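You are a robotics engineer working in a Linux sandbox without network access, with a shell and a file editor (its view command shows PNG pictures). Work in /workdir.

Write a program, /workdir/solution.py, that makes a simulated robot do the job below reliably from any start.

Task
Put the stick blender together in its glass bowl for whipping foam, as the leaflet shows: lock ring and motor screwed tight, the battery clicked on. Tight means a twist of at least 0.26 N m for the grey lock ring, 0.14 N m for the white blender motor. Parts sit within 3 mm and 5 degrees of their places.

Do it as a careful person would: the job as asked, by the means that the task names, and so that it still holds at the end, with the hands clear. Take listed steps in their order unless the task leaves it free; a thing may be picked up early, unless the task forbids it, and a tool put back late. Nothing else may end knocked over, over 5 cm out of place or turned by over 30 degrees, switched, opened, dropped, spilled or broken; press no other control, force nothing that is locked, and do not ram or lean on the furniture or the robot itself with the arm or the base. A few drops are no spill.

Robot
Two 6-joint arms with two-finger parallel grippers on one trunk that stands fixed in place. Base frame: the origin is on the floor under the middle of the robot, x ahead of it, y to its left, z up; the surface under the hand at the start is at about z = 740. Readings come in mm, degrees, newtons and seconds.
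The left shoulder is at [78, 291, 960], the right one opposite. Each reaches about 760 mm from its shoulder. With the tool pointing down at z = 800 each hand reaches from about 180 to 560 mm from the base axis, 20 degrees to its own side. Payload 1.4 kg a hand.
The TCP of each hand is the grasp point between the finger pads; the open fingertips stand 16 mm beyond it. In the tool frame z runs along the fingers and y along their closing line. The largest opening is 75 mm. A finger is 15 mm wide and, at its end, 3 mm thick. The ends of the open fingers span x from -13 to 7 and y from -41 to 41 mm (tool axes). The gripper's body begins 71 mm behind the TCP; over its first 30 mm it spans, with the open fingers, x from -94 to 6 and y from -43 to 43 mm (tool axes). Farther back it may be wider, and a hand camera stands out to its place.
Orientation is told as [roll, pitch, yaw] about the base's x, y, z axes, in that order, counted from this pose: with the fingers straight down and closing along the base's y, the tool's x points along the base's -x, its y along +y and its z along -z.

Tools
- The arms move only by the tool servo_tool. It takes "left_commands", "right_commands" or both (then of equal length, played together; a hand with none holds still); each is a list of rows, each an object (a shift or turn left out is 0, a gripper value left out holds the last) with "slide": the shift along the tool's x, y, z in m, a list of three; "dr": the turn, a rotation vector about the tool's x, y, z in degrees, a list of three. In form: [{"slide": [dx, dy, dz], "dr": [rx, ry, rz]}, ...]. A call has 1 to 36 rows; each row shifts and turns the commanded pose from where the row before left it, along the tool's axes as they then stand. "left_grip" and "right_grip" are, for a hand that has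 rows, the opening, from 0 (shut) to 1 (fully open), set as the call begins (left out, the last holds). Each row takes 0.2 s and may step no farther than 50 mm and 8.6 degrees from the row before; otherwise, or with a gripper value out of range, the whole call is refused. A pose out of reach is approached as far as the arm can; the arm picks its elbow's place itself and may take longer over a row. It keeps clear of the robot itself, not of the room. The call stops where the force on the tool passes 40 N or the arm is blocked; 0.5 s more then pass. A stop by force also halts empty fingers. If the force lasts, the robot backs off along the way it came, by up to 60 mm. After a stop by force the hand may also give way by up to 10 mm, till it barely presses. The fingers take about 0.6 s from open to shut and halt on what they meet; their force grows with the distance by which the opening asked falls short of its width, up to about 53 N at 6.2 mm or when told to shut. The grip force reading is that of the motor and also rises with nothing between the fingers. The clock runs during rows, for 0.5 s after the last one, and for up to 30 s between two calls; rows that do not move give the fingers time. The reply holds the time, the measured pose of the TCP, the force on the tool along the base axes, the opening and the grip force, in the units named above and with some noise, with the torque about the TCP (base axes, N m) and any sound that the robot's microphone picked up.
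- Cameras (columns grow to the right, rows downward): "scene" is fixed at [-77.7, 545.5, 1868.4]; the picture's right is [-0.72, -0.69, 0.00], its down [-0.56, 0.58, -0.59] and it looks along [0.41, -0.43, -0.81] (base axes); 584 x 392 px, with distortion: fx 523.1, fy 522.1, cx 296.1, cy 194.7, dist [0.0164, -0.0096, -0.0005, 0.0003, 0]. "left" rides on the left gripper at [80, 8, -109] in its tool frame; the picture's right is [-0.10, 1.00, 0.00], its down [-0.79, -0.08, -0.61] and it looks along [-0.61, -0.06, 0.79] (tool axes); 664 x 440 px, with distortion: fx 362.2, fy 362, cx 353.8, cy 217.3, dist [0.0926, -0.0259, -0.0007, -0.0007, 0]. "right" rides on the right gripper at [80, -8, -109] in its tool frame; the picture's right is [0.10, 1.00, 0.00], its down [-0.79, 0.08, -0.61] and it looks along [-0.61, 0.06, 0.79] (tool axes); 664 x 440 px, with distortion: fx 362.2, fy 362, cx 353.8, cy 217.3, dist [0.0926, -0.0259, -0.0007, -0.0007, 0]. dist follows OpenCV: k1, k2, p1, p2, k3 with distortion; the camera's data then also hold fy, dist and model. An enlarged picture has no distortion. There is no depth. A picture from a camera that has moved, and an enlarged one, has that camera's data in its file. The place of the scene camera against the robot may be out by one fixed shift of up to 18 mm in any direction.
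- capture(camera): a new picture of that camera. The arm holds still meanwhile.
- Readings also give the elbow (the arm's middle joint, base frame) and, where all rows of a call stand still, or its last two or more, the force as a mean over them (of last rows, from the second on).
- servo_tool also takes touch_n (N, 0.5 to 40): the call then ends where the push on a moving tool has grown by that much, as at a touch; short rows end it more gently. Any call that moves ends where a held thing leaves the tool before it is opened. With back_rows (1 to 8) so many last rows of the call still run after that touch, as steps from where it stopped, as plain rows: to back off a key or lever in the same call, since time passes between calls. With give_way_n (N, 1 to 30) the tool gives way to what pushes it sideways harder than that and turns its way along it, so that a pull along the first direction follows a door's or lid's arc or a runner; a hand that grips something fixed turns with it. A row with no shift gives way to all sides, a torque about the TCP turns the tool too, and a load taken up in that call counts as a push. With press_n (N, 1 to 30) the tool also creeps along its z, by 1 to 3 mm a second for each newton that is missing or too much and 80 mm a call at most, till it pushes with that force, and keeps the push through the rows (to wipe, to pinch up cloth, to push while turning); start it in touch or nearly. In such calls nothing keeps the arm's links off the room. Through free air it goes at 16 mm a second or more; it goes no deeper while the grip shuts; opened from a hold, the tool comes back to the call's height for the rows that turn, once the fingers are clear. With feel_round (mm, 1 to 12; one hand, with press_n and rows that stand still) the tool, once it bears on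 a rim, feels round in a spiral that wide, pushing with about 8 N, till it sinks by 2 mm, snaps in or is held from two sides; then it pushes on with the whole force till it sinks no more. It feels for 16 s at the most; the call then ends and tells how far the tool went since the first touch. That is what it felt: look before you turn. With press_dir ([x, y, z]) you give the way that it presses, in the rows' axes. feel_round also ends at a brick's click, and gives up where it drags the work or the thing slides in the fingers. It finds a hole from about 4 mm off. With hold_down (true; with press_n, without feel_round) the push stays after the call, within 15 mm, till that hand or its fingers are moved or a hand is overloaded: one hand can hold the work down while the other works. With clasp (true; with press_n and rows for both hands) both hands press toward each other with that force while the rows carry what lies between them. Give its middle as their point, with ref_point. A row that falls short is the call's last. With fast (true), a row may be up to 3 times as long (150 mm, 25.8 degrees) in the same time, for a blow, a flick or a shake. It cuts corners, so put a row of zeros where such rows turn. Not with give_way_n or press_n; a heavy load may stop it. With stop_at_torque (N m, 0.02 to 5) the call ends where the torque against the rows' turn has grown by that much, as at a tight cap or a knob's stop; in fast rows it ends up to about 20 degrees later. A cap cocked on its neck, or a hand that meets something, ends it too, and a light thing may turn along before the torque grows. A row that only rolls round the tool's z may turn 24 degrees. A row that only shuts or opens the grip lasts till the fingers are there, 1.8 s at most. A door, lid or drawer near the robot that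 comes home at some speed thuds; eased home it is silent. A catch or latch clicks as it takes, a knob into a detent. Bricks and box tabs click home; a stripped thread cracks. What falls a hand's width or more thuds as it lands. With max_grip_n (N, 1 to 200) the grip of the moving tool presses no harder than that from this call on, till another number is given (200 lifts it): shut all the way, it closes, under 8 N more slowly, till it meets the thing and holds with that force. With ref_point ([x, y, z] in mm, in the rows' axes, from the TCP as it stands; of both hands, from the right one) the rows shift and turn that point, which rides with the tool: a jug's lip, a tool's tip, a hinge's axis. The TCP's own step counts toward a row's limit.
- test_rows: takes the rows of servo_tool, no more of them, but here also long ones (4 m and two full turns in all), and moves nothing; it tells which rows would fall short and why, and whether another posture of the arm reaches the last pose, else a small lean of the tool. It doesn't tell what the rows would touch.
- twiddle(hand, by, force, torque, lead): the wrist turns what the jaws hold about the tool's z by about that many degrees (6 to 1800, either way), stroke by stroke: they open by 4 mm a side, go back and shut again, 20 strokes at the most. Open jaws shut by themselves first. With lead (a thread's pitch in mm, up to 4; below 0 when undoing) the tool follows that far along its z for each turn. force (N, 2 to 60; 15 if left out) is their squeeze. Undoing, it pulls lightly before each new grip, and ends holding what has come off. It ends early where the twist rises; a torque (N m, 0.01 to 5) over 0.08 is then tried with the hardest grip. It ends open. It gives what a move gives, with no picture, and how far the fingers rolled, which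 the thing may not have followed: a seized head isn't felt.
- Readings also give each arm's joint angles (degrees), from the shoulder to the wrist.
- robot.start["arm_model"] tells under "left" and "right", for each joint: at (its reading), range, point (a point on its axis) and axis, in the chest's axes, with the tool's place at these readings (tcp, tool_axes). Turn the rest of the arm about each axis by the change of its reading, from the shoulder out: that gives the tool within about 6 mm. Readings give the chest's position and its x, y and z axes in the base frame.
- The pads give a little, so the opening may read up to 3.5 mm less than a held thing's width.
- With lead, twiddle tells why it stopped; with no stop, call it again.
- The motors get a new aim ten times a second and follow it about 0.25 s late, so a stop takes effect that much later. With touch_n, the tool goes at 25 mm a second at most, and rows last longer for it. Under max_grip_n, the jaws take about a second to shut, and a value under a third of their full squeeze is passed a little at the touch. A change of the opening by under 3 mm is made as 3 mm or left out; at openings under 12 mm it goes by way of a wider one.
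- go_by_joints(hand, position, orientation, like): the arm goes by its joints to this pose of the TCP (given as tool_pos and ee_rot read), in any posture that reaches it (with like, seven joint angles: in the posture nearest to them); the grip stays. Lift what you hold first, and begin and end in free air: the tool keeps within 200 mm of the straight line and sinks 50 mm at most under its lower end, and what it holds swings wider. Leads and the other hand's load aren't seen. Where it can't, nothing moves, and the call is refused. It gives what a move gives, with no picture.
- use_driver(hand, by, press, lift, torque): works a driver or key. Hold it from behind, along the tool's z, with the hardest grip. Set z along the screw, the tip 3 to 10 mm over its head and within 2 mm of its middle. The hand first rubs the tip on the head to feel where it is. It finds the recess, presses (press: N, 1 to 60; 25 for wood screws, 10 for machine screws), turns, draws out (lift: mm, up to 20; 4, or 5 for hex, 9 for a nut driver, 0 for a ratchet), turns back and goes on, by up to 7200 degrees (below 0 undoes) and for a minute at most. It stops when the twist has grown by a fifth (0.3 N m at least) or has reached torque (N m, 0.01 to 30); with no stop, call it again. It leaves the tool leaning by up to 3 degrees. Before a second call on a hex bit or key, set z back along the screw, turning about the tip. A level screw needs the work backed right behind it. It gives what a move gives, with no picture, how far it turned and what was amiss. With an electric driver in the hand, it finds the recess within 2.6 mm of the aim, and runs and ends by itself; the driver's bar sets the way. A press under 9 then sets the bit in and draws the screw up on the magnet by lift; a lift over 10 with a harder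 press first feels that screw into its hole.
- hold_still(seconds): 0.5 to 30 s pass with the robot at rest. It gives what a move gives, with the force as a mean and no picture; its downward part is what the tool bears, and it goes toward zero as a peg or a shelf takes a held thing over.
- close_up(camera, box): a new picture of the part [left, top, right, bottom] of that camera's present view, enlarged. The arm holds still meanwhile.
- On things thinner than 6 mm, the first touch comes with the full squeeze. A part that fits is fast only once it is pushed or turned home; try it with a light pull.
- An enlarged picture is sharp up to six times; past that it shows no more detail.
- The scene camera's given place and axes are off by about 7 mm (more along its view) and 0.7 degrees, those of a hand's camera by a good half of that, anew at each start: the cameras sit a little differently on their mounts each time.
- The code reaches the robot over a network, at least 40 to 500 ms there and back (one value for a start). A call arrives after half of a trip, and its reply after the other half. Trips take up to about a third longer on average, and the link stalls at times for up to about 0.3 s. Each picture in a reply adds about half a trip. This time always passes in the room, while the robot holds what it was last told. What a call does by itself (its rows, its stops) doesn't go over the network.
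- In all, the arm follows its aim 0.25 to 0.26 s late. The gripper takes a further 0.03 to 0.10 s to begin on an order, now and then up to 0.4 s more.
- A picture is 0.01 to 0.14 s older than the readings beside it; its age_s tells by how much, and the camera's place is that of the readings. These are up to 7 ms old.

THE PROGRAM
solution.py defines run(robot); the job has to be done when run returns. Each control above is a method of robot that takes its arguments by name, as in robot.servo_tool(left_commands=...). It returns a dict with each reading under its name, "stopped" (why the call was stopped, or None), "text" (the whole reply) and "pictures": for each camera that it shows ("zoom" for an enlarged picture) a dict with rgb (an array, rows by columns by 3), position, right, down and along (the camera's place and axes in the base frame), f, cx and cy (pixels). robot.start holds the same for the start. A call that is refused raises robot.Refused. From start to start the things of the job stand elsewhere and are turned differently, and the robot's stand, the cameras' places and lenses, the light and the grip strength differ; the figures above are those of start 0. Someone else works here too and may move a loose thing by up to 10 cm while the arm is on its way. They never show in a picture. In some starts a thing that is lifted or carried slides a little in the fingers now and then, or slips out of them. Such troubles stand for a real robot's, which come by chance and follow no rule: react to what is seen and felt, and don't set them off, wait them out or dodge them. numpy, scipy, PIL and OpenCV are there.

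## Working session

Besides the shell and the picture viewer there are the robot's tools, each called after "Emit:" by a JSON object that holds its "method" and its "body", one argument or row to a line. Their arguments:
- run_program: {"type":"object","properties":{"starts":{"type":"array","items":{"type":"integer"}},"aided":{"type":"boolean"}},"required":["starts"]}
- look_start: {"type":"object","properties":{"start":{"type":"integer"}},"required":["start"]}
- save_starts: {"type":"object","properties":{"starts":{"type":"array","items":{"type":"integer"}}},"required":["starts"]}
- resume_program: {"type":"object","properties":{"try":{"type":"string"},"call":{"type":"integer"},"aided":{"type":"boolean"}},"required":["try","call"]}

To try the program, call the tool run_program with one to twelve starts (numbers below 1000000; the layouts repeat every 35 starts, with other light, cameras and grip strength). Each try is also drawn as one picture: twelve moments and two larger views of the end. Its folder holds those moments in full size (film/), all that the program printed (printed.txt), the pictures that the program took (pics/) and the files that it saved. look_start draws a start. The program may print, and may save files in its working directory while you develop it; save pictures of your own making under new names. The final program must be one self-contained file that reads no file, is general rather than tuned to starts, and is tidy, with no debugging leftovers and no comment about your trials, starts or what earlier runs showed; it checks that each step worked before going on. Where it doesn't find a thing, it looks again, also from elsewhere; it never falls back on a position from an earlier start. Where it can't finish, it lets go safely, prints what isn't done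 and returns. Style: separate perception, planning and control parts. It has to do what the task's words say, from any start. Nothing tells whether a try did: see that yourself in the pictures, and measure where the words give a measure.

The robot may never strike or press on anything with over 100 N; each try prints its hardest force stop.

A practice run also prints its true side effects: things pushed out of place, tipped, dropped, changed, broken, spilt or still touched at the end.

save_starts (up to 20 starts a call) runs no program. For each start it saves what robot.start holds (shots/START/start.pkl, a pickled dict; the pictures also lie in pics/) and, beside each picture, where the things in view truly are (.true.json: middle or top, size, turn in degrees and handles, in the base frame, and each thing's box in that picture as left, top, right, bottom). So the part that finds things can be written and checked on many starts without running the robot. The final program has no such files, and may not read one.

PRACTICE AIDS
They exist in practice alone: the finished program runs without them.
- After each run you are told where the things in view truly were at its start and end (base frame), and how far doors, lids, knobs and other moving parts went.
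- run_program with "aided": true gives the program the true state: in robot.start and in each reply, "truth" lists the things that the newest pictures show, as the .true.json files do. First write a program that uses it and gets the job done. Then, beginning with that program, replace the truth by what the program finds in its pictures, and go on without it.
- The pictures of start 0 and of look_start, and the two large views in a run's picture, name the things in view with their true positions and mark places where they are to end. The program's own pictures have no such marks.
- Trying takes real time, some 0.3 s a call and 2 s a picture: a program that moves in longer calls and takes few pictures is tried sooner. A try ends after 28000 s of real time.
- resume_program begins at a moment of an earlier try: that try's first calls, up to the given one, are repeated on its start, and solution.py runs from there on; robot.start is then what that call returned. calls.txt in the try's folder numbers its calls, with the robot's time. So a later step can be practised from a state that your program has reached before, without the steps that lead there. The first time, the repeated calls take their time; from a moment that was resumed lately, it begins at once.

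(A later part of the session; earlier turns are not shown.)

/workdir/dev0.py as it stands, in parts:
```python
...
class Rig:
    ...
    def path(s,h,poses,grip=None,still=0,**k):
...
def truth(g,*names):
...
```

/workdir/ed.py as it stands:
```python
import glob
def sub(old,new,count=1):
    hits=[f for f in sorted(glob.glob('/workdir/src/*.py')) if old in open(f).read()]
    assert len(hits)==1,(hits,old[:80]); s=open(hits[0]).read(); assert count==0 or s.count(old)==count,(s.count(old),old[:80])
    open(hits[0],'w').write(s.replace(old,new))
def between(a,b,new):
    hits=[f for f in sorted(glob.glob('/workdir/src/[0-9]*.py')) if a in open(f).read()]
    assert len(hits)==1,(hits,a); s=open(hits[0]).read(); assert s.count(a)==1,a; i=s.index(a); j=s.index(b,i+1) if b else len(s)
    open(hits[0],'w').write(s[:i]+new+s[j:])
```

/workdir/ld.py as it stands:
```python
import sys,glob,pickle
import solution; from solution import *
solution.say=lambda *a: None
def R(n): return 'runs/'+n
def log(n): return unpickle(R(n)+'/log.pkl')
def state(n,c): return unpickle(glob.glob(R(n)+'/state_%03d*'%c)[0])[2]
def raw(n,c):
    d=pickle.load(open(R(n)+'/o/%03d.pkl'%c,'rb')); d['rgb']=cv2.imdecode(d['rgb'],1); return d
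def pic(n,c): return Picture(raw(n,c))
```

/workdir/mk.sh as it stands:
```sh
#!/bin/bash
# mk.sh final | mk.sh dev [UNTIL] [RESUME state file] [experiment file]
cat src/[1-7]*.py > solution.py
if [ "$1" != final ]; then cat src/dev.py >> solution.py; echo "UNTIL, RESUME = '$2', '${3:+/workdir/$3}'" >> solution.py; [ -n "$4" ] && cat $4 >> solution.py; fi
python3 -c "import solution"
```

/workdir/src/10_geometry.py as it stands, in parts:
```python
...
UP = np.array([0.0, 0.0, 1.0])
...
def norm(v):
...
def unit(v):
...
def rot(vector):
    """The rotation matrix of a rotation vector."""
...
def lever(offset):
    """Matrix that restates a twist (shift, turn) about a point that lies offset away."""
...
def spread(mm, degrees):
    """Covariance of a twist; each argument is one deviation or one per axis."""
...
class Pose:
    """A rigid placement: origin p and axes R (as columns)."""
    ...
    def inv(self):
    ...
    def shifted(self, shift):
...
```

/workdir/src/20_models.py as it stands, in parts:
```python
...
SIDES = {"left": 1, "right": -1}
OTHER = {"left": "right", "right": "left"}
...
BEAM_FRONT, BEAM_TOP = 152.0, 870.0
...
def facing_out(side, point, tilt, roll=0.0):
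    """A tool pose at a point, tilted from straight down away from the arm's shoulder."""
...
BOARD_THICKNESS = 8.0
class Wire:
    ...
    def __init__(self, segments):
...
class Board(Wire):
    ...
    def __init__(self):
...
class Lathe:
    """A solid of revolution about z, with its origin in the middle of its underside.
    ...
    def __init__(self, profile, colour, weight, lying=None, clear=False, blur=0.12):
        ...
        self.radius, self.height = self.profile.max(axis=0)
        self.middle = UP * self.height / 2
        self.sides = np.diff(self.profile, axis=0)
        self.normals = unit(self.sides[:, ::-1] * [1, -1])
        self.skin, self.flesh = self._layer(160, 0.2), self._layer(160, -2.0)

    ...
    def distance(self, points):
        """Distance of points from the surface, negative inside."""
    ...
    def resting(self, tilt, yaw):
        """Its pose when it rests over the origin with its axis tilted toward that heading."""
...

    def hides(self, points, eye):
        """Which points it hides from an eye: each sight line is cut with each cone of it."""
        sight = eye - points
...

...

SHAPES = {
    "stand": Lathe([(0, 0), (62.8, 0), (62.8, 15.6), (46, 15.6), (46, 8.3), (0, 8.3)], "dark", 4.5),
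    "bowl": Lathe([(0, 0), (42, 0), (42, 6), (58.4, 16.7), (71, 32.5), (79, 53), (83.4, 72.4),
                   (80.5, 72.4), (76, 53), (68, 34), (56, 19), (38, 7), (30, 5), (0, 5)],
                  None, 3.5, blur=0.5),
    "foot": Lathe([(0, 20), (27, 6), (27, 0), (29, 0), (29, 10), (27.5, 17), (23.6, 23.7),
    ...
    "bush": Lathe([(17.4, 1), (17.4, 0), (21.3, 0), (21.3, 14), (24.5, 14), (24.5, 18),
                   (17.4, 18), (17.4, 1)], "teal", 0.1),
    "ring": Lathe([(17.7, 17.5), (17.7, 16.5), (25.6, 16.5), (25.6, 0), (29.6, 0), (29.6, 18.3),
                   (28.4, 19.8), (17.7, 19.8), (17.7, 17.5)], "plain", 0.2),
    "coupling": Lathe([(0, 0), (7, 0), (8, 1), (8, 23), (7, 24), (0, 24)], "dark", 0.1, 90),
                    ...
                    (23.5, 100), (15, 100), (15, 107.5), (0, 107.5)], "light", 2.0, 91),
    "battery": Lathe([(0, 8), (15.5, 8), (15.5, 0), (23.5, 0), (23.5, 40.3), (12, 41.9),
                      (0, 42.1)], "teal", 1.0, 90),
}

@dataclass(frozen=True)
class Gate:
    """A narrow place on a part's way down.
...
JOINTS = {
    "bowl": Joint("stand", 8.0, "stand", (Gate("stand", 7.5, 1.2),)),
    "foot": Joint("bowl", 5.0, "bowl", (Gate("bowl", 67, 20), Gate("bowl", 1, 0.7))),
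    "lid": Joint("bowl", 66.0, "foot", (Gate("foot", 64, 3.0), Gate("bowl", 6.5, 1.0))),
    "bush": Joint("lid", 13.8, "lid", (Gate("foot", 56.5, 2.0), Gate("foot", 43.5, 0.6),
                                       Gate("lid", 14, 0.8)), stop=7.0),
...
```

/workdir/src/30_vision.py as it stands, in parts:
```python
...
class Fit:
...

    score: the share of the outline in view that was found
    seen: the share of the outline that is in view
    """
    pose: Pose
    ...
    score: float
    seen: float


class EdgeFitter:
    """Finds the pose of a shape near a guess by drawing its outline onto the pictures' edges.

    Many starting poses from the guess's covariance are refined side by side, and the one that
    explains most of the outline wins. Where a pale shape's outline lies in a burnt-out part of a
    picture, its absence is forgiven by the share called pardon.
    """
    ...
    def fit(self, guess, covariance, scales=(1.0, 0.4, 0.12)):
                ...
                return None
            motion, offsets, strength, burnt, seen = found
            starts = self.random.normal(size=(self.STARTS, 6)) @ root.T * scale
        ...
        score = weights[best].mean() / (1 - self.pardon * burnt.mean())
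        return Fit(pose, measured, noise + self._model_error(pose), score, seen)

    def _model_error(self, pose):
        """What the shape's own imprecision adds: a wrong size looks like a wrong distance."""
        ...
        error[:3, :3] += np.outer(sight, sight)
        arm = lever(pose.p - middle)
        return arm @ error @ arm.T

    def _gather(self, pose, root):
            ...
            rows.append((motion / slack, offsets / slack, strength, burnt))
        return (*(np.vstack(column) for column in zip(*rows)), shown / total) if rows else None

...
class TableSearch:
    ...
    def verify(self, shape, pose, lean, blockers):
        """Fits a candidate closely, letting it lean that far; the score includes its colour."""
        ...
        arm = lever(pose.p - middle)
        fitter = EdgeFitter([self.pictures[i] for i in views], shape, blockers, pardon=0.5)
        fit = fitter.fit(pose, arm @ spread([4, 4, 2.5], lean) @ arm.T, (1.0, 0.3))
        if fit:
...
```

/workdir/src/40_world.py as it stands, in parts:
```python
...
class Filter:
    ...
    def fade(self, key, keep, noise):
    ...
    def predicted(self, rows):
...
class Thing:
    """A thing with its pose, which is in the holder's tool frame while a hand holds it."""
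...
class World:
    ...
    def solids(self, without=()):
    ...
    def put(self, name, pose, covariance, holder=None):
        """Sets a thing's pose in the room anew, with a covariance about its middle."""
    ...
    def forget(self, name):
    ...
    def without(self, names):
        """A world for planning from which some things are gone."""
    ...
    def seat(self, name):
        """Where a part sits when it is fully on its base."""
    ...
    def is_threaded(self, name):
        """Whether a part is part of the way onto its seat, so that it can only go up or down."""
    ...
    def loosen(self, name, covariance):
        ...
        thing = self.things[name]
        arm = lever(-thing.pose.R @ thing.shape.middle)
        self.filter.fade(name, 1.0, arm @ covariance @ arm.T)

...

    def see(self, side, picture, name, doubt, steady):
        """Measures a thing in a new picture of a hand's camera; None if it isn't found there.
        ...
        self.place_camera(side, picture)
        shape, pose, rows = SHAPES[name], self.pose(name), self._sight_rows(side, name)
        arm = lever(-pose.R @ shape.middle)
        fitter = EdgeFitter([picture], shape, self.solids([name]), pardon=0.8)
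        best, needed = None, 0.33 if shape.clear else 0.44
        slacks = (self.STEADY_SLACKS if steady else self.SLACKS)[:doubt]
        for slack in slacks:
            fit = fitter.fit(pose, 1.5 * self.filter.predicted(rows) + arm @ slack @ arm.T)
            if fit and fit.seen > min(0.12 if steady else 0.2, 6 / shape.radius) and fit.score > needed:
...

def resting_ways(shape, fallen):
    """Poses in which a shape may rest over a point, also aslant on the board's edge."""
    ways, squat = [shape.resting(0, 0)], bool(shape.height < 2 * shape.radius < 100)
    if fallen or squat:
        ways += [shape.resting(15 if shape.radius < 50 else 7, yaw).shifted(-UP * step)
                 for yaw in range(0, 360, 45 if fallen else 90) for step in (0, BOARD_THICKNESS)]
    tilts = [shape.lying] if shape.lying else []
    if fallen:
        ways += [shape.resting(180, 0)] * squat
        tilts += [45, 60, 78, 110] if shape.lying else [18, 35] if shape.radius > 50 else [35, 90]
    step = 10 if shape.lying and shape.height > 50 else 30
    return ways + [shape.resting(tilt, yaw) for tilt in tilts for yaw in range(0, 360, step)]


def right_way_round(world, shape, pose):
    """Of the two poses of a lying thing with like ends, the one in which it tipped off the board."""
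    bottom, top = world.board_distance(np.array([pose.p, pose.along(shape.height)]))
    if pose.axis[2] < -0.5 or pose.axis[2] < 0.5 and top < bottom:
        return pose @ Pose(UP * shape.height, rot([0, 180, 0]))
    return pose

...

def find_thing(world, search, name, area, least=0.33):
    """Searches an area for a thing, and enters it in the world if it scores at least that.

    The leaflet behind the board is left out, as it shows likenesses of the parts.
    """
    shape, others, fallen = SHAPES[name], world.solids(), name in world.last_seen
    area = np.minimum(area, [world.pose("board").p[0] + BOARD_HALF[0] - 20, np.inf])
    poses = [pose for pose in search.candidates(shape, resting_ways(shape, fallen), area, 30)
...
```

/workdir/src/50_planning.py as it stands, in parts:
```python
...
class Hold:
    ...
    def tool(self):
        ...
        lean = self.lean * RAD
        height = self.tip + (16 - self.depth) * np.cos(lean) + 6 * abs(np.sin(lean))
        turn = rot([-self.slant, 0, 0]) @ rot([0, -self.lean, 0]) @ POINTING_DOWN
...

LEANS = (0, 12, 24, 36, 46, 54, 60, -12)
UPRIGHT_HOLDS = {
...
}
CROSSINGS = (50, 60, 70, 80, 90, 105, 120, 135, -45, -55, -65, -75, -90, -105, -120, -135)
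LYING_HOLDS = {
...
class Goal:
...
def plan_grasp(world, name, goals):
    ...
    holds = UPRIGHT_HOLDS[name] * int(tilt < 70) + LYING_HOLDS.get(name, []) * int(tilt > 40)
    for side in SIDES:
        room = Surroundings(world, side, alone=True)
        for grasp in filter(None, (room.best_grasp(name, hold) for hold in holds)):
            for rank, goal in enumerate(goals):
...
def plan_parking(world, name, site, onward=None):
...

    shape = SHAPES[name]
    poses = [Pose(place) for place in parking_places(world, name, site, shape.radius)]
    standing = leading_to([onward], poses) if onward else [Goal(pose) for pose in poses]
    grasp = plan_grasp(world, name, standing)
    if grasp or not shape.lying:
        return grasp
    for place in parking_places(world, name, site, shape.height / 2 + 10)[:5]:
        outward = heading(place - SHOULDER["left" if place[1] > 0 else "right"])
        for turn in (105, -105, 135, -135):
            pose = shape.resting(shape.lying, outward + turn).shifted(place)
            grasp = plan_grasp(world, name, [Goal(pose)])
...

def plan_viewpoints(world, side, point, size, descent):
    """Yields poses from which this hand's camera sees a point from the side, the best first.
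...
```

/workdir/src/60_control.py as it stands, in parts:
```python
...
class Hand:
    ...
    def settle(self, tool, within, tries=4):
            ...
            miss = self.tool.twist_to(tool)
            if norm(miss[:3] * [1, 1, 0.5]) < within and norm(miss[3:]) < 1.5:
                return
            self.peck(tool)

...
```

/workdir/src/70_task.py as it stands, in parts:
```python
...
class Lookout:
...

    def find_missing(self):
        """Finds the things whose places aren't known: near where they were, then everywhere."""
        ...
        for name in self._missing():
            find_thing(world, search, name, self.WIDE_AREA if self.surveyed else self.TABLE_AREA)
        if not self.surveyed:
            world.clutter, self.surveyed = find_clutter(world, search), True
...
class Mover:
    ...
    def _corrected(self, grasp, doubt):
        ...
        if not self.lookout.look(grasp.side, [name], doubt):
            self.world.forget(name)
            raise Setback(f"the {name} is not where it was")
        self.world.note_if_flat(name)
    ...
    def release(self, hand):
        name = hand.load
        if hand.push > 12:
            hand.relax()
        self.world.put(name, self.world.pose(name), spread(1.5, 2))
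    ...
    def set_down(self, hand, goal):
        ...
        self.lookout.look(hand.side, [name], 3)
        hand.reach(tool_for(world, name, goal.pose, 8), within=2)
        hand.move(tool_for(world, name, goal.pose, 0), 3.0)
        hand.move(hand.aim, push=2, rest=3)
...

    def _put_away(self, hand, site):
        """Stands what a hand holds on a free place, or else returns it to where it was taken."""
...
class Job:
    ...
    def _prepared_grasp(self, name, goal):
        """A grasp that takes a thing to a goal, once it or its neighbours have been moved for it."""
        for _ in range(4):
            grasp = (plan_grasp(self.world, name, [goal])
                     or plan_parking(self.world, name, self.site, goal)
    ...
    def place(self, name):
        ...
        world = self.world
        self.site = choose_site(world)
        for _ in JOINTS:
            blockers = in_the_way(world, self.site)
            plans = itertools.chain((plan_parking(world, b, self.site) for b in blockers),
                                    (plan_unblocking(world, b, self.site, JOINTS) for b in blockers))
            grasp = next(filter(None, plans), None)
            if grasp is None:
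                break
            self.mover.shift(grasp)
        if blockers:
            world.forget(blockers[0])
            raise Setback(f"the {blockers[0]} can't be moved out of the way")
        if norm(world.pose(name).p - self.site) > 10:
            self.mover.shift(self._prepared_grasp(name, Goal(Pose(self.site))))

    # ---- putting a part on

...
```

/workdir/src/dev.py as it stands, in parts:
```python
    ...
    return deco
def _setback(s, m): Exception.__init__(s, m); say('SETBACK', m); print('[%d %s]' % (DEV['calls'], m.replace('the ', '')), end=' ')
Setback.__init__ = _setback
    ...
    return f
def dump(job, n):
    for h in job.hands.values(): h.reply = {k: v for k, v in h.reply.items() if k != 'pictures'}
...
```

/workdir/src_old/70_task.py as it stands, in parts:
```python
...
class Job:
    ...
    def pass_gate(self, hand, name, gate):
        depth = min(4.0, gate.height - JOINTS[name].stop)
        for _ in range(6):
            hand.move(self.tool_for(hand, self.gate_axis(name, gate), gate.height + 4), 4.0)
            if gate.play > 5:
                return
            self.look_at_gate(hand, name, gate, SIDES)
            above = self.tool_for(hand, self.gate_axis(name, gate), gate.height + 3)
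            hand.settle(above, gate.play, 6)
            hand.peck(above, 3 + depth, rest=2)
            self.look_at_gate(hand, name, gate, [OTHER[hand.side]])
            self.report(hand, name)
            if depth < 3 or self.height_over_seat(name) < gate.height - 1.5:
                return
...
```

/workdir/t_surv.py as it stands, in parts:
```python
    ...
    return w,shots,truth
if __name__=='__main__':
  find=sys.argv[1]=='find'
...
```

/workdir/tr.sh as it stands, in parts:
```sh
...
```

```bash
cd /workdir; python3 - <<'EOF'
from ed import *
sub('''    seen: the share of the outline that is in view
''','''    seen, length: the share of the outline that is in view, and its length in the picture
''')
sub('''    seen: float

''','''    seen: float
    length: float

    @property
    def evidence(self):
        """A measure by which a richer outline wins over a plainer one that fits as well."""
        return (self.score - 0.42) * self.length

''')
sub("motion, offsets, strength, burnt, seen = found","motion, offsets, strength, burnt, shown, total = found")
sub("noise + self._model_error(pose), score, seen)","noise + self._model_error(pose), score, shown / total, shown)")
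sub("for column in zip(*rows)), shown / total) if rows","for column in zip(*rows)), shown, total) if rows")
sub('''    def hides(self, points, eye):
        """Which points it hides''','''    def end_for_end(self, pose):
        return pose @ Pose(UP * self.height, rot([0, 180, 0]))

    def hides(self, points, eye):
        """Which points it hides''')
sub("        return pose @ Pose(UP * shape.height, rot([0, 180, 0]))\n    return pose","        return shape.end_for_end(pose)\n    return pose")
EOF
./mk.sh dev; cat > t7.py <<'EOF'
from ld import *
from t_see import redo
import os
res={}
for run in sys.argv[1:]:
  run=os.path.basename(run)
  for r in log(run):
    if 'pic' in r and r['doubt']==4 and r['name'] in('ring','bush','battery','motor') and r['fit'] and r['truth']:
        sh=SHAPES[r['name']]; a=redo(run,r,2); b=redo(run,{**r,'guess':sh.end_for_end(r['guess'])},2)
        if a and b: res.setdefault(r['name'],[]).append(((b.evidence-a.evidence)/a.length,'%s/%d t%d %.2f>%.2f x%.1f'%(run[2:3]+run[-2:],r['pic'],r['truth']['tilt'],a.score,b.score,b.length/a.length)))
for n,v in res.items():
    v.sort(reverse=True); print(n,len(v),'median %.2f'%v[len(v)//2][0],*['| %.2f %s'%x for x in v[:5]])
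EOF
python3 t7.py runs/032_* > /tmp/o7 & python3 t7.py runs/031_*; wait; cat /tmp/o7; grep -h "settle.peck\|reach.move" runs/03[012]_*/trace.txt | sed 's/.*F \[//; s/\].*//' | awk '{f=$3+0; if(f>=8) c[int(f/4)*4]++; n++} END{for(k in c) print k, c[k]; print n}' | sort -n | tr '\n' ';'
```

```text
bush 11 median -0.48 | -0.39 160/178 t20 0.81>0.42 x1.3 | -0.44 144/207 t0 0.82>0.38 x1.2 | -0.46 152/148 t19 0.85>0.40 x1.3 | -0.48 159/179 t0 0.84>0.37 x1.2 | -0.48 154/208 t0 0.83>0.36 x1.3
ring 11 median -0.40 | -0.22 159/268 t0 0.76>0.56 x0.9 | -0.36 161/276 t0 0.80>0.44 x1.0 | -0.37 160/220 t0 0.78>0.41 x1.0 | -0.38 144/248 t0 0.76>0.38 x1.0 | -0.39 152/188 t0 0.85>0.45 x1.1
motor 21 median -0.22 | 0.04 149/77 t0 0.58>0.68 x0.8 | -0.05 153/56 t0 0.66>0.71 x0.6 | -0.09 151/108 t0 0.86>0.62 x1.7 | -0.11 156/58 t0 0.85>0.62 x1.7 | -0.13 151/41 t100 0.70>0.63 x0.7
battery 10 median -0.16 | -0.12 161/530 t14 0.88>0.64 x1.5 | -0.12 152/449 t13 0.84>0.61 x1.6 | -0.13 149/476 t0 0.92>0.66 x1.6 | -0.15 156/469 t0 0.84>0.59 x1.6 | -0.16 154/502 t16 0.87>0.61 x1.5
bush 12 median -0.51 | -0.43 264/183 t0 0.81>0.39 x1.2 | -0.43 265/249 t0 0.81>0.38 x1.2 | -0.44 258/216 t0 0.83>0.40 x1.3 | -0.44 268/220 t0 0.86>0.42 x1.3 | -0.45 267/167 t0 0.76>0.33 x1.3
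ring 12 median -0.40 | -0.31 263/230 t10 0.74>0.43 x1.0 | -0.33 270/222 t0 0.77>0.44 x1.0 | -0.34 267/213 t0 0.73>0.39 x1.1 | -0.35 262/278 t16 0.80>0.45 x1.0 | -0.37 265/296 t0 0.75>0.39 x1.0
motor 13 median -0.23 | -0.09 271/58 t91 0.56>0.47 x1.0 | -0.14 255/364 t91 0.72>0.63 x0.7 | -0.14 264/386 t91 0.73>0.59 x1.0 | -0.15 271/40 t91 0.58>0.43 x1.0 | -0.16 271/422 t91 0.70>0.55 x1.0
battery 16 median -0.14 | -0.01 270/677 t180 0.82>0.67 x1.6 | -0.02 270/497 t180 0.86>0.69 x1.5 | -0.02 270/737 t180 0.91>0.72 x1.5 | -0.04 270/930 t180 0.90>0.70 x1.5 | -0.05 270/782 t180 0.89>0.70 x1.5
8 22;12 17;16 12;20 2;24 2;28 1;32 2;36 1;2228;
```

```bash
cd /workdir && cat > t8.py <<'EOF'
from ld import *
from t_see import redo
run='032_start70'; rs=[r for r in log(run) if 'pic' in r and r['name']=='battery' and r['pic'] in (497,499,677,737)]
out=[]
for r0,r1,c,d in itertools.product((14.5,15,15.5,16),(13,13.6,14.2,14.8),(1.2,),(7,8.5,10)):
    if r1>r0: continue
    SHAPES['battery']=sh=Lathe([(0,d),(r1,d),(r1,c),(r0,0),(23.5,0),(23.5,40.3),(12,41.9),(0,42.1)],'teal',1,90)
    s=[redo(run,{**r,'guess':sh.end_for_end(r['guess'])},1).score for r in rs]; out.append((np.mean(s),r0,r1,c,d,np.round(s,2).tolist()))
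for o in sorted(out,reverse=True)[:6]: print(o)
EOF
python3 t8.py; grep "settle.peck\|reach.move" runs/03[012]_*/trace.txt | awk '{s=$0; sub(/.*F \[/,"",s); sub(/\].*/,"",s); split(s,a," "); if(a[3]+0>=15) print substr($1,6), a[3]}' | sed 's/_start/-/; s/.trace.txt//' | tr '\n' ';'
```

```text
(np.float64(0.7257373341285318), 14.5, 14.2, 1.2, 7, [0.73, 0.7, 0.72, 0.75])
(np.float64(0.7014791502684832), 14.5, 14.2, 1.2, 10, [0.7, 0.71, 0.67, 0.73])
(np.float64(0.6982259635297134), 14.5, 14.2, 1.2, 8.5, [0.7, 0.7, 0.67, 0.73])
(np.float64(0.6859757775937843), 15, 14.8, 1.2, 7, [0.69, 0.65, 0.67, 0.72])
(np.float64(0.6853602563385972), 15, 14.8, 1.2, 10, [0.69, 0.67, 0.66, 0.72])
(np.float64(0.6770000637884293), 16, 13.6, 1.2, 7, [0.67, 0.68, 0.64, 0.72])
030-22:332 16.;030-22:333 15.;030-42:184 18.;031-59:399 24.;032-62:75 19.;032-62:76 31.;032-62:77 36.;032-62:78 35.;032-62:79 34.;032-64:359 20.;032-64:360 24.;032-70:842 19.;032-70:843 18.;032-70:844 16.;032-70:845 17.;032-70:867 16.;032-70:868 16.;032-70:869 15.;032-70:1012 20.;032-70:1013 16.;032-70:1019 18.;032-70:1020 15.;032-70:1022 16.;032-71:394 15.;
```

```bash
cd /workdir && cat > t8.py <<'EOF'
from ld import *
from t_see import redo
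run='032_start70'; rs=[r for r in log(run) if 'pic' in r and r['name']=='battery' and r['pic'] in (497,499,677,737)]
out=[]
for r0,d in itertools.product((13.4,13.7,14,14.3),(5,6,6.5,7,7.5,9,11,12,13)):
    SHAPES['battery']=sh=Lathe([(0,d),(r0,d),(r0,0),(23.5,0),(23.5,40.3),(12,41.9),(0,42.1)],'teal',1,90)
    s=[redo(run,{**r,'guess':sh.end_for_end(r['guess'])},1).score for r in rs]; out.append((round(float(np.mean(s)),3),r0,d))
print(sorted(out,reverse=True)[:8]); _,r0,d=max(out)
SHAPES['battery']=sh=Lathe([(0,d),(r0,d),(r0,0),(23.5,0),(23.5,40.3),(12,41.9),(0,42.1)],'teal',1,90)
r=rs[1]; f=redo(run,{**r,'guess':sh.end_for_end(r['guess'])},1); p=pic(run,r['pic']); p.pose=r['cam']; cv2.imwrite('v/a.jpg',drawn(p,[(sh,f.pose,(0,0,255))]))
EOF
python3 t8.py; ./tr.sh 032_start64 354 362 see; ./tr.sh 031_start59 396 401 see; ./tr.sh 030_start42 182 186 see
```

```text
[(0.744, 14.3, 7.5), (0.738, 14.3, 7), (0.734, 14, 7), (0.718, 14, 7.5), (0.716, 14.3, 13), (0.715, 14.3, 9), (0.714, 14.3, 11), (0.712, 14.3, 12)]
355 r take.move 4 [341 -292 778] miss [-1.7 0.1 -1 -0.2 0.2 0.5] F [-2 -1 2] Mz 0.05 w 32.0
357 r reach.move 1 [341 -293 770] miss [-3.3 -0.2 -0.9 -0.1 0.7 0.3] F [-2 0 1] Mz 0.06 w 32.0
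358 r settle.peck 4 [344 -293 770] miss [-0.2 -0.1 -0.3 -0.1 -0.1 0] F [0 0 2] Mz 0.02 w 32.0
359 r reach.move 3 [346 -292 755] miss [-1.7 -0.3 -0.1 0 0.6 0.1] F [-11 -3 20] Mz 0.19 w 32.0
360 r settle.peck 4 [348 -292 755] miss [0.5 -0.1 -0.3 -0.1 -0.3 0.1] F [-10 -3 24] Mz 0.18 w 31.6
361 r take.grip 1 [350 -291 755] miss [1.7 0.6 0.1 0.5 -0.7 -0] F [-6 0 15] Mz -0.01 w 14.6
362 r lift.move 3 [353 -292 770] miss [5.4 -0.5 2.8 0 -1.4 -0.3] F [0 0 -2] Mz 0.02 w 14.6
396 r settle.peck 4 [397 -283 770] miss [1.8 0.3 1.3 0.1 0 -0.3] F [-1 -1 1] Mz 0.02 w 32.2
397 r settle.peck 4 [394 -283 767] miss [-1.4 -0.2 -1.2 0.1 0.4 -0.2] F [1 0 2] Mz 0.04 w 32.2
398 r settle.peck 4 [395 -283 769] miss [-0.3 0.3 0.3 0.1 0.2 -0.2] F [-2 0 2] Mz 0.07 w 32.2
399 r reach.move 3 [398 -283 753] miss [-2.1 -0.4 -0.2 0 0.7 -0.3] F [-17 1 24] Mz -0.03 w 32.2
400 r settle.peck 4 [401 -284 753] miss [1.1 -1 0.2 0.1 0 -0.4] F [-6 0 11] Mz -0.12 w 32.2
401 r settle.peck 4 [402 -282 753] miss [1.5 0.7 0.1 0.1 -0.2 -0.2] F [-6 1 9] Mz -0.06 w 32.2
184 r settle.peck 5 [281 -38 858] miss [3.3 1.4 -5 0.1 -0.6 0] F [6 6 18] Mz -0.03 w 47.5
185 r settle.peck 4 [280 -38 860] miss [2.2 1.2 -4.8 0.1 -0.6 0.1] F [4 5 12] Mz 0.00 w 47.5
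186 r settle.peck 4 [280 -38 860] miss [1.9 1.6 -4.1 -0.2 -1 0.5] F [2 0 4] Mz -0.03 w 47.5
```

View /workdir/v/a.jpg

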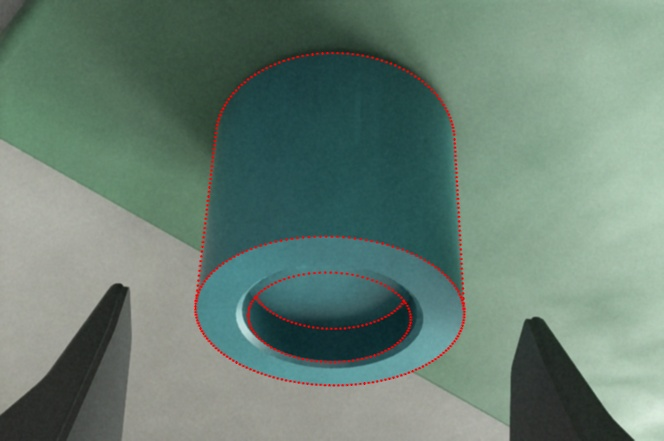

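```bash
cd /workdir && cat > t8.py <<'EOF'
from ld import *
from t_see import redo
run='032_start70'; rs=[r for r in log(run) if 'pic' in r and r['name']=='battery' and r['pic'] in (497,499,677,737)]
out=[]
for r0,r1,c,d in itertools.product((16.2,16.4,16.7),(14.5,14.8,15.1),(1.2,1.7),(7.5,8,8.5)):
    SHAPES['battery']=sh=Lathe([(0,d),(r1,d),(r1,c),(r0,0),(23.5,0),(23.5,40.3),(12,41.9),(0,42.1)],'teal',1,90)
    s=[redo(run,{**r,'guess':sh.end_for_end(r['guess'])},1).score for r in rs]; out.append((round(float(np.mean(s)),3),r0,r1,c,d))
print(sorted(out,reverse=True)[:6])
EOF
python3 t8.py
```

```text
[(0.798, 16.4, 15.1, 1.2, 8), (0.778, 16.4, 15.1, 1.2, 8.5), (0.774, 16.4, 15.1, 1.7, 8), (0.77, 16.2, 15.1, 1.2, 8), (0.767, 16.4, 15.1, 1.2, 7.5), (0.76, 16.7, 15.1, 1.2, 8)]
```

```bash
cd /workdir && python3 - <<'EOF'
from ed import *
sub("""Lathe([(0, 8), (15.5, 8), (15.5, 0), (23.5, 0), (23.5, 40.3), (12, 41.9),
                      (0, 42.1)], "teal", 1.0, 90),""","""Lathe([(0, 8), (15.2, 8), (15.2, 1.2), (16.4, 0), (23.5, 0), (23.5, 40.3),
                      (12, 41.9), (0, 42.1)], "teal", 1.0, 90),""")
sub("""(17.4, 18), (17.4, 1)], "teal", 0.1),""","""(17.4, 18), (17.4, 1)], "teal", 0.1, 77),""")
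sub("""(17.7, 17.5)], "plain", 0.2),""","""(17.7, 17.5)], "plain", 0.2, 90),""")
sub("""        self.middle = UP * self.height / 2
""","""        self.middle = UP * self.height / 2
        self.tumbles = bool(self.height < 2 * self.radius < 100)
""")
between("def resting_ways(shape, fallen):","def right_way_round",'''def resting_ways(shape, fallen):
    """Poses in which a shape may rest over a point, also aslant on the board's edge."""
    ways = [shape.resting(0, 0)]
    if fallen or shape.tumbles:
        ways += [shape.resting(15 if shape.radius < 50 else 7, yaw).shifted(-UP * step)
                 for yaw in range(0, 360, 45 if fallen else 90) for step in (0, BOARD_THICKNESS)]
    tilts = [shape.lying] if shape.lying and not shape.tumbles else []
    if fallen and shape.tumbles:
        ways.append(shape.resting(180, 0))
        tilts += [40, shape.lying, 165]
    elif fallen:
        tilts += [45, 60, 78, 110] if shape.lying else [18, 35]
    step = 10 if shape.lying and shape.height > 50 else 30
    return ways + [shape.resting(tilt, yaw) for tilt in tilts for yaw in range(0, 360, step)]


''')
sub('''def find_thing(world, search, name, area, least=0.33):
    """Searches an area for a thing, and enters it in the world if it scores at least that.

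    The leaflet behind the board is left out, as it shows likenesses of the parts.
    """
    shape, others, fallen = SHAPES[name], world.solids(), name in world.last_seen
''','''def find_thing(world, search, name, area, fallen=True, least=0.33):
    """Searches an area for a thing, and enters it in the world if it scores at least that.

    One that may have fallen is sought in more poses. The leaflet behind the board is left out, as
    it shows likenesses of the parts.
    """
    shape, others = SHAPES[name], world.solids()
''')
sub("""            find_thing(world, search, name, self.WIDE_AREA if self.surveyed else self.TABLE_AREA)
""","""            area = self.WIDE_AREA if self.surveyed else self.TABLE_AREA
            find_thing(world, search, name, area, fallen=self.surveyed)
""")
sub('''    def see(self, side, picture, name, doubt, steady):''','''    def _see_which_end(self, name, fitter):
        """Turns a thing end for end where it explains a picture better that way."""
        pose, shape = self.pose(name), SHAPES[name]
        same, turned = (fitter.fit(guess, about_middle(shape, guess, self.SLACKS[2]))
                        for guess in (pose, shape.end_for_end(pose)))
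        if same and turned and turned.score > 0.5 and turned.evidence > same.evidence:
            self.put(name, turned.pose, spread(2.5, 4))

    def see(self, side, picture, name, doubt, steady):''')
sub("""        shape, pose, rows = SHAPES[name], self.pose(name), self._sight_rows(side, name)
        arm = lever(-pose.R @ shape.middle)
        fitter = EdgeFitter([picture], shape, self.solids([name]), pardon=0.8)
""","""        shape = SHAPES[name]
        fitter = EdgeFitter([picture], shape, self.solids([name]), pardon=0.8)
        if doubt == len(self.SLACKS) and shape.tumbles and name in self.last_seen:
            self._see_which_end(name, fitter)
        pose, rows = self.pose(name), self._sight_rows(side, name)
""")
sub("fit = fitter.fit(pose, 1.5 * self.filter.predicted(rows) + arm @ slack @ arm.T)","fit = fitter.fit(pose, 1.5 * self.filter.predicted(rows) + about_middle(shape, pose, slack))")
sub("""        arm = lever(-thing.pose.R @ thing.shape.middle)
        self.filter.fade(name, 1.0, arm @ covariance @ arm.T)""","""        self.filter.fade(name, 1.0, about_middle(thing.shape, thing.pose, covariance))""")
sub("""        arm = lever(pose.p - middle)
        return arm @ error @ arm.T""","""        return about_middle(self.shape, pose, error)""")
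sub("""        arm = lever(pose.p - middle)
        fitter = EdgeFitter([self""","""        fitter = EdgeFitter([self""")
sub("arm @ spread([4, 4, 2.5], lean) @ arm.T, (1.0, 0.3))","about_middle(shape, pose, spread([4, 4, 2.5], lean)), (1.0, 0.3))")
sub('''SHAPES = {
''','''def about_middle(shape, pose, covariance):
    """A covariance that is given about a shape's middle, restated about its origin."""
    arm = lever(-pose.R @ shape.middle)
    return arm @ covariance @ arm.T


SHAPES = {
''')
sub("height = self.tip + (16 - self.depth) * np.cos(lean) + 6 * abs(np.sin(lean))","height = self.tip + (16 - self.depth) * max(np.cos(lean), 0) + 6 * abs(np.sin(lean))")
between("CROSSINGS = (","@dataclass(frozen=True)\nclass Goal",'''CROSSINGS = (40, 50, 60, 70, 80, 90, 105, 120, 130, 140,
             -45, -55, -65, -75, -90, -105, -120, -135, -150)
LYING_HOLDS = {
    "foot": [Hold(tip, 4, lean, 34, 56) for lean in CROSSINGS for tip in (90, 75, 62)],
    "bush": [Hold(8, 10, lean, 49, 70) for lean in CROSSINGS],
    "ring": [Hold(5, 9, lean, 59, 75) for lean in CROSSINGS],
    "coupling": [Hold(11, 12, lean, 16, 32) for lean in CROSSINGS],
    "motor": [Hold(tip, 2, lean, 48, 70) for lean in CROSSINGS for tip in (45, 30, 65)],
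    "battery": [Hold(14, 4, lean, 47, 68) for lean in CROSSINGS],
}


''')
# review, contact checks
sub('''    def find_missing(self):''','''    def _survey(self):
        return [shot for side in SIDES for shot in self._overview(side, plan_survey(self.world, side))]

    def review(self, names):
        """Checks that loose things haven't rolled or been knocked away, and finds those that have."""
        world = self.world
        search = search_in(world, self._survey())
        for name in names:
            fit = search.verify(SHAPES[name], world.pose(name), 4.0, world.solids([name]))
            if fit and fit.score < 0.33:
                world.forget(name)
        self.find_missing()

    def find_missing(self):''')
sub("""        for side in SIDES:
            shots += self._overview(side, plan_survey(world, side))
""","""        shots += self._survey()
""")
sub("""            if norm(miss[:3] * [1, 1, 0.5]) < within and norm(miss[3:]) < 1.5:
                return
""","""            if norm(miss[:3] * [1, 1, 0.5]) < within and norm(miss[3:]) < 1.5 or self.is_held_up:
                return
""")
sub('''    @property
    def twist(self):''','''    @property
    def is_held_up(self):
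        """Whether something bears the tool short of its aim."""
        return self.push > 13 and self.tool.p[2] > self.aim.p[2] - 0.5

    @property
    def twist(self):''')
sub("""        hand.reach(tool_for(world, name, goal.pose, 8), within=2)
""","""        hand.reach(tool_for(world, name, goal.pose, 8), within=2, step=6.0)
        if hand.is_held_up:
            hand.rise(45)
            raise Setback(f"something lies where the {name} is to stand")
""")
sub("        if hand.push > 12:\n            hand.relax()","        if hand.push > 8:\n            hand.relax()")
between("        self.site = choose_site(world)\n","        if norm(world.pose(name).p - self.site) > 10:",'''        self.site = choose_site(world)
        for _ in JOINTS:
            blockers = in_the_way(world, self.site)
            plans = itertools.chain((plan_parking(world, b, self.site) for b in blockers),
                                    (plan_unblocking(world, b, self.site, JOINTS) for b in blockers))
            grasp = next(filter(None, plans), None)
            if grasp is None:
                break
            self.mover.shift(grasp)
            if len(blockers) == 1:
                self.mover.withdraw(self.site)
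                self.lookout.review(self._loose_things())
        if blockers:
            world.forget(blockers[0])
            raise Setback(f"the {blockers[0]} can't be moved out of the way")
''')
EOF
./mk.sh dev; python3 t7.py runs/032_start{70,71,69,68} runs/031_start{61,52,49} | grep battery; cat > mc.py <<'EOF'
# mc.py SEED COUNT NAMES: can fallen things be got at?
from ld import *
import time
rng=np.random.default_rng(int(sys.argv[1])); order=list(JOINTS)
def case(name,r,ang,tilt,yaw):
    j=unpickle(glob.glob('runs/032_start69/state_038*')[0])[2]; w=j.world; j.site=np.array([290,-40,w.floor(np.array([290.,-40,0]))])
    w.things['stand'].pose=Pose(j.site)
    for n in order[:order.index(name)]: w.things[n].pose=w.seat(n)
    j.todo=[('mount',n) for n in order[order.index(name):]]; sh=SHAPES[name]; del w.things[name]
    while True:
        p=j.site+rot(UP*ang)@[r,0,0]; p[2]=w.floor(p); P=sh.resting(tilt,yaw).shifted(p); X=P@sh.skin
        if X[:,0].min()<175 or r>400: return None
        if all(s.distance(q.inv()@X).min()>1 for s,q in w.solids()): break
        r+=3
    P=P.shifted(UP*max(0,(w.floor(X)-X[:,2]).max())); w.put(name,P,spread(1,1)); return j,r
def solve(j,name):
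    steps=[]
    def shift(g): steps.append('%s%d'%(g.name[:2],g.hold.lean)); j.world.things[g.name]=Thing(SHAPES[g.name],g.goal.pose)
    def sweep(s): steps.append('SW'); j.world.things[s.name]=Thing(SHAPES[s.name],j.world.pose(s.name).shifted(s.way*(1-10/norm(s.way))))
    j.mover.shift=shift; j.mover.sweep=sweep; J=JOINTS[name]
    try: shift(j._prepared_grasp(name,Goal(j.world.seat(name).shifted(UP*J.stop),J.gates[0].height+20-J.stop)))
    except Setback: steps.append('FAIL')
    return steps
Setback.__init__=Exception.__init__
if __name__=='__main__':
 for name in sys.argv[3:]:
  print(name,end=': '); n=0
  while n<int(sys.argv[2]):
    sh=SHAPES[name]; tilt=rng.choice([0,sh.lying,180] if sh.tumbles else [sh.lying or 0]); ang,yaw=rng.integers(-150,150),rng.integers(0,360)
    c=case(name,rng.uniform(80,190),ang,tilt,yaw)
    if not c: continue
    n+=1; t=time.time(); s=solve(c[0],name); print('r%d a%d t%d y%d %s %ds'%(c[1],ang,tilt,yaw,','.join(s),time.time()-t),end=' | ',flush=True)
  print()
EOF
timeout 500 python3 mc.py 1 14 bush ring battery > /tmp/o1 & timeout 500 python3 mc.py 1 10 coupling motor foot; wait; cat /tmp/o1
```

```text
battery 12 median -0.22 | 0.32 270/497 t180 0.86>0.82 x1.9 | 0.32 270/677 t180 0.82>0.80 x1.9 | 0.31 270/782 t180 0.89>0.83 x1.9 | 0.30 270/737 t180 0.91>0.84 x1.9 | 0.30 270/930 t180 0.90>0.83 x1.9
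coupling: bush: Traceback (most recent call last):
  File "/workdir/mc.py", line 30, in <module>
    c=case(name,rng.uniform(80,190),ang,tilt,yaw)
  File "/workdir/mc.py", line 6, in case
    j=unpickle(glob.glob('runs/032_start69/state_038*')[0])[2]; w=j.world; j.site=np.array([290,-40,w.floor(np.array([290.,-40,0]))])
               ~~~~~~~~~~~~~~~~~~~~~~~~~~~~~~~~~~~~~~~~^^^
IndexError: list index out of range
Traceback (most recent call last):
  File "/workdir/mc.py", line 30, in <module>
    c=case(name,rng.uniform(80,190),ang,tilt,yaw)
  File "/workdir/mc.py", line 6, in case
    j=unpickle(glob.glob('runs/032_start69/state_038*')[0])[2]; w=j.world; j.site=np.array([290,-40,w.floor(np.array([290.,-40,0]))])
               ~~~~~~~~~~~~~~~~~~~~~~~~~~~~~~~~~~~~~~~~^^^
IndexError: list index out of range
```

```bash
cd /workdir && sed -i 's/state_038\*/state_*place_stand*/' mc.py && sed -i "s/for x in v\[:5\]\])/for x in [x for x in v if 't180' not in x[1]][:3]])/" t7.py && (timeout 520 python3 mc.py 1 14 bush ring battery > /tmp/o1 2>&1 & python3 t7.py runs/032_* | grep battery; timeout 480 python3 mc.py 1 10 coupling motor foot; wait; cat /tmp/o1)
```

```text
battery 16 median -0.23 | -0.20 264/474 t14 0.87>0.55 x1.8 | -0.21 263/478 t0 0.82>0.52 x1.9 | -0.22 270/466 t0 0.90>0.56 x1.9
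coupling: r184 a-9 t90 y184 co-75,co60 17s | r126 a-76 t90 y112 co-90,co60 18s | r125 a-69 t90 y297 co60 0s | r83 a43 t90 y197 FAIL 39s | r139 a109 t90 y271 co-90,co60 18s | r166 a95 t90 y118 co-55 0s | r129 a-113 t90 y109 co-90,co60 21s | r124 a143 t90 y48 FAIL 25s | r108 a121 t90 y73 co60 0s | r110 a-145 t90 y270 FAIL 22s | 
motor: r187 a-1 t91 y174 mo-75 1s | r159 a74 t91 y346 mo70 2s | r110 a-63 t91 y194 ba0,mo-120,mo50 106s | r186 a67 t91 y57 mo60 2s | r119 a-24 t91 y185 mo-75 1s | r165 a-23 t91 y224 mo-45 1s | r246 a-42 t91 y220 mo-65 1s | r138 a-22 t91 y14 mo80 1s | r107 a111 t91 y165 FAIL 50s | r173 a-13 t91 y230 mo-45 1s | 
foot: r114 a-86 t96 y213 fo-65,fo0 16s | r292 a-47 t96 y302 fo60 1s | r237 a52 t96 y183 fo-45 1s | r168 a112 t96 y68 fo60 2s | r88 a-43 t96 y68 FAIL 84s | r174 a-85 t96 y307 fo60 1s | r131 a102 t96 y315 fo-90,fo60 23s | r110 a35 t96 y98 fo-45 1s | bush: r95 a3 t77 y271 FAIL 56s | r114 a96 t180 y341 FAIL 29s | r125 a-24 t180 y98 FAIL 74s | r89 a43 t180 y197 FAIL 48s | r116 a76 t180 y301 FAIL 47s | r113 a-15 t77 y283 bu60 0s | r124 a-14 t0 y351 bu0 1s | r108 a121 t0 y73 bu-12 1s | r133 a75 t0 y22 bu0 1s | r185 a-115 t0 y353 FAIL 33s | r110 a67 t0 y105 bu0 1s | r186 a67 t77 y57 bu40 0s | r148 a4 t77 y105 bu-45 0s | r147 a-14 t0 y279 bu0 1s | 
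ring: r138 a125 t180 y153 ri140,ri50 18s | r95 a111 t0 y165 ri-12 1s | r145 a42 t90 y277 ri-55 0s | r172 a91 t180 y93 ri-135,ri50 17s | r162 a2 t90 y242 ri-45 0s | r101 a54 t0 y273 ri-12 1s | r101 a16 t180 y288 FAIL 74s | r131 a102 t180 y315 ri140,ri50 18s | r151 a-68 t90 y330 ri80 0s | r171 a-74 t0 y259 ri0 1s | r150 a-66 t180 y169 ri-135,ri50 17s | r186 a103 t0 y289 ri0 1s | r178 a-105 t180 y15 ri-135,ri50 17s | r144 a89 t90 y152 ri80 0s | 
battery: r164 a48 t0 y96 ba24 1s | r171 a116 t0 y76 FAIL 31s | 
```

```bash
cd /workdir && python3 - <<'EOF'
from ed import *
sub("pose = shape.resting(shape.lying, outward + turn).shifted(place)","pose = shape.resting(max(shape.lying, 90), outward + turn).shifted(place)")
sub("parking_places(world, name, site, shape.height / 2 + 10)[:5]","parking_places(world, name, site, max(shape.height / 2, shape.radius) + 10)[:5]")
sub('''def plan_viewpoints(''','''def plan_sweep(world, name):
    """A hand, and the poses through which its shut fingers slide a thing into the open; or None."""
    middle, skin = world.middle(name), world.pose(name) @ SHAPES[name].skin
    ways = np.array([rot(UP * yaw) @ [90, 0, 0] for yaw in range(0, 360, 15)])
    before, halfway, after = (np.minimum(free_room(world, places, [name]), places[:, 0] - BEAM_FRONT - 70)
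                              for places in (middle + share * ways for share in (0, 0.4, 1)))
    order = np.argsort(-after)
    for way in ways[order][((halfway >= before - 1) & (after > before + 15))[order]]:
        if (skin[:, 2] < world.floor(skin + way) - 3).any():
            continue
        tip = middle + unit(way) * (((skin - middle) @ unit(way)).min() - 14)
        tip[2] = max(skin[:, 2].min(), *world.floor(np.linspace(tip, tip + way, 5))) + 6
        for tilt, side in itertools.product((0, 20, 35, 50), SIDES):
            room, cleared = (Surroundings(w, side, alone=True) for w in (world, world.without([name])))
            for yaw, roll in itertools.product(range(0, 360, 30 if tilt else 360), range(-90, 91, 45)):
                tool = facing_out(side, tip, 0, roll).turned(rot(rot(UP * yaw) @ [tilt, 0, 0]), tip)
                above, first = (tool @ Pose(-UP * distance) for distance in (60, 16))
                poses = [above, first, first.shifted(way / 2), first.shifted(way), above.shifted(way)]
                if (all(room.margin(pose) > 5 for pose in poses)
                        and all(r.hand_gap(pose, 0) > 3 for r, pose in zip([room] * 2 + [cleared] * 3, poses))):
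                    return side, poses
    return None


def plan_viewpoints(''')
sub('''    def _put_away(self, hand, site):''','''    def sweep(self, name):
        """Slides a thing that can't be grasped into the open; tells whether there was a way to."""
        plan = plan_sweep(self.world, name)
        if plan is None:
            return False
        side, (above, first, *rest) = plan
        self.hands[OTHER[side]].park()
        self.hands[side].travel(above, grip=0)
        self.hands[side].settle(above, 1.5)
        self.hands[side].reach(first, 2, 6.0)
        self.world.forget(name)
        for pose in rest:
            self.hands[side].move(pose, 4.0)
        self.lookout.find_missing()
        return True

    def _put_away(self, hand, site):''')
between("        for _ in range(4):\n            grasp = (plan_grasp(self.world","        self.world.forget(name)\n        raise Setback(f\"no hand",'''        for _ in range(6):
            grasp = (plan_grasp(self.world, name, [goal])
                     or plan_parking(self.world, name, self.site, goal)
                     or plan_unblocking(self.world, name, self.site, self._loose_things()))
            if grasp and grasp.goal is goal:
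                return grasp
            if grasp:
                self.mover.shift(grasp)
            elif not self.mover.sweep(name):
                break
''')
sub('''        self.mover.withdraw(self.site)
        self.lookout.find_missing()
        if self.done and''','''        self.mover.withdraw(self.site)
        self.lookout.find_missing()
        if self.site is not None:
            self.lookout.review([name for name in self._loose_things() if not self.world.is_threaded(name)])
        if self.done and''')
s=open('mc.py').read(); a=s.index("    def sweep(s)"); b=s.index("    j.mover.shift=shift")
open('mc.py','w').write(s[:a]+"""    def sweep(n):
        s=plan_sweep(j.world,n)
        if s: steps.append('SW'); j.world.things[n]=Thing(SHAPES[n],j.world.pose(n).shifted((s[1][3].p-s[1][1].p)*.85))
        return bool(s)
"""+s[b:])
EOF
./mk.sh dev; cat > mc2.py <<'EOF'
from mc import *
solution.plan_unblocking=lambda *a:None
for c in sys.argv[1:]:
    n,*v=c.split(','); t=time.time(); print(c,solve(case(n,*map(int,v))[0],n),'%ds'%(time.time()-t),flush=True)
EOF
timeout 560 python3 mc2.py coupling,83,43,90,197 coupling,124,143,90,48 coupling,110,-145,90,270 motor,107,111,91,165 foot,88,-43,96,68 battery,171,116,0,76 > /tmp/o1 2>&1 & timeout 560 python3 mc2.py bush,95,3,77,271 bush,114,96,180,341 bush,125,-24,180,98 bush,89,43,180,197 bush,185,-115,0,353 ring,101,16,180,288 battery,200,-50,180,0; wait; cat /tmp/o1
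```

```text
Traceback (most recent call last):
  File "/workdir/mc2.py", line 1, in <module>
    from mc import *
  File "/workdir/mc.py", line 4, in <module>
    rng=np.random.default_rng(int(sys.argv[1])); order=list(JOINTS)
                              ~~~^^^^^^^^^^^^^
ValueError: invalid literal for int() with base 10: 'coupling,83,43,90,197'Traceback (most recent call last):
  File "/workdir/mc2.py", line 1, in <module>
    from mc import *
  File "/workdir/mc.py", line 4, in <module>
    rng=np.random.default_rng(int(sys.argv[1])); order=list(JOINTS)
                              ~~~^^^^^^^^^^^^^
ValueError: invalid literal for int() with base 10: 'bush,95,3,77,271'
```

```bash
cd /workdir && sed -i 's/int(sys.argv\[1\])); order/int(sys.argv[1]) if sys.argv[1].isdigit() else 0); order/' mc.py; timeout 560 python3 mc2.py coupling,83,43,90,197 coupling,124,143,90,48 coupling,110,-145,90,270 motor,107,111,91,165 foot,88,-43,96,68 battery,171,116,0,76 > /tmp/o1 2>&1 & timeout 560 python3 mc2.py bush,95,3,77,271 bush,114,96,180,341 bush,125,-24,180,98 bush,89,43,180,197 bush,185,-115,0,353 ring,101,16,180,288 battery,200,-50,180,0; wait; cat /tmp/o1
```

```text
bush,95,3,77,271 ['SW', 'bu-75', 'bu-45'] 39s
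bush,114,96,180,341 ['bu-135', 'bu50'] 20s
bush,125,-24,180,98 ['FAIL'] 27s
bush,89,43,180,197 ['SW', 'bu-135', 'bu50'] 50s
bush,185,-115,0,353 ['SW', 'bu0'] 34s
ring,101,16,180,288 ['SW', 'ri-135', 'ri50'] 45s
battery,200,-50,180,0 ['ba-135', 'ba50'] 15s
coupling,83,43,90,197 ['SW', 'co-90', 'co60'] 42s
coupling,124,143,90,48 ['FAIL'] 28s
coupling,110,-145,90,270 ['FAIL'] 26s
motor,107,111,91,165 ['FAIL'] 52s
foot,88,-43,96,68 ['SW', 'fo120', 'fo60'] 75s
battery,171,116,0,76 ['FAIL'] 37s
```

```bash
cd /workdir && python3 - <<'EOF'
from ed import *
sub("LEANS = (0, 12, 24, 36, 46, 54, 60, -12)","LEANS = (0, 12, 24, 36, 46, 54, 60, -12, -24)")
sub("def _setback(s, m): Exception.__init__(s, m); say('SETBACK', m); print(","def _setback(s, m): Exception.__init__(s, m); say('SETBACK', m); isinstance(s, NoWay) or print(")
sub("def dump(job, n):","""@hook(Mover, 'sweep')
def _(old, m, name):
    say('SWEEP', name); print('[%d sweep]' % DEV['calls'], end=' '); return old(m, name)
@hook(TableSearch, 'verify')
def _(old, s, shape, pose, lean, *a):
    f = old(s, shape, pose, lean, *a)
    if lean == 4.0:
        name = [k for k, v in SHAPES.items() if v is shape][0]; t = next((p.truth[name] for p in s.pictures[::-1] if name in p.truth), None)
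        say('REVIEW', name, '%.2f' % f.score if f else None, '%.0f' % norm(pose @ shape.middle - t['centre']) if t else '')
    return f
def dump(job, n):""")
EOF
cat > xdrop.py <<'EOF'
DEV['limit'] = 2000; DEV['dropped'] = {'bowl'}
@hook(Mover, 'carry_over')
def _(old, m, hand, goal):
    name = hand.load; plan = m._placement(hand, goal)
    if name in DEV['dropped'] or plan is None: return old(m, hand, goal)
    DEV['dropped'].add(name); room = Surroundings(m.world, hand.side)
    route = room.route(room.posture(plan[1].shifted(UP * goal.rise)), hand.opening)
    share = np.random.default_rng(int(abs(hand.tool.p.sum()) * 100)).uniform(0.1, 0.95)
    hand._follow(route[:max(1, int(len(route) * share))], rest=1); say('DROP', name, m.world.middle(name))
    hand.grip(75); hand.grip(0)
    m.world.forget(name); raise Setback('dropped')
EOF
./mk.sh dev "" "" xdrop.py
```

```text
(no output)
```

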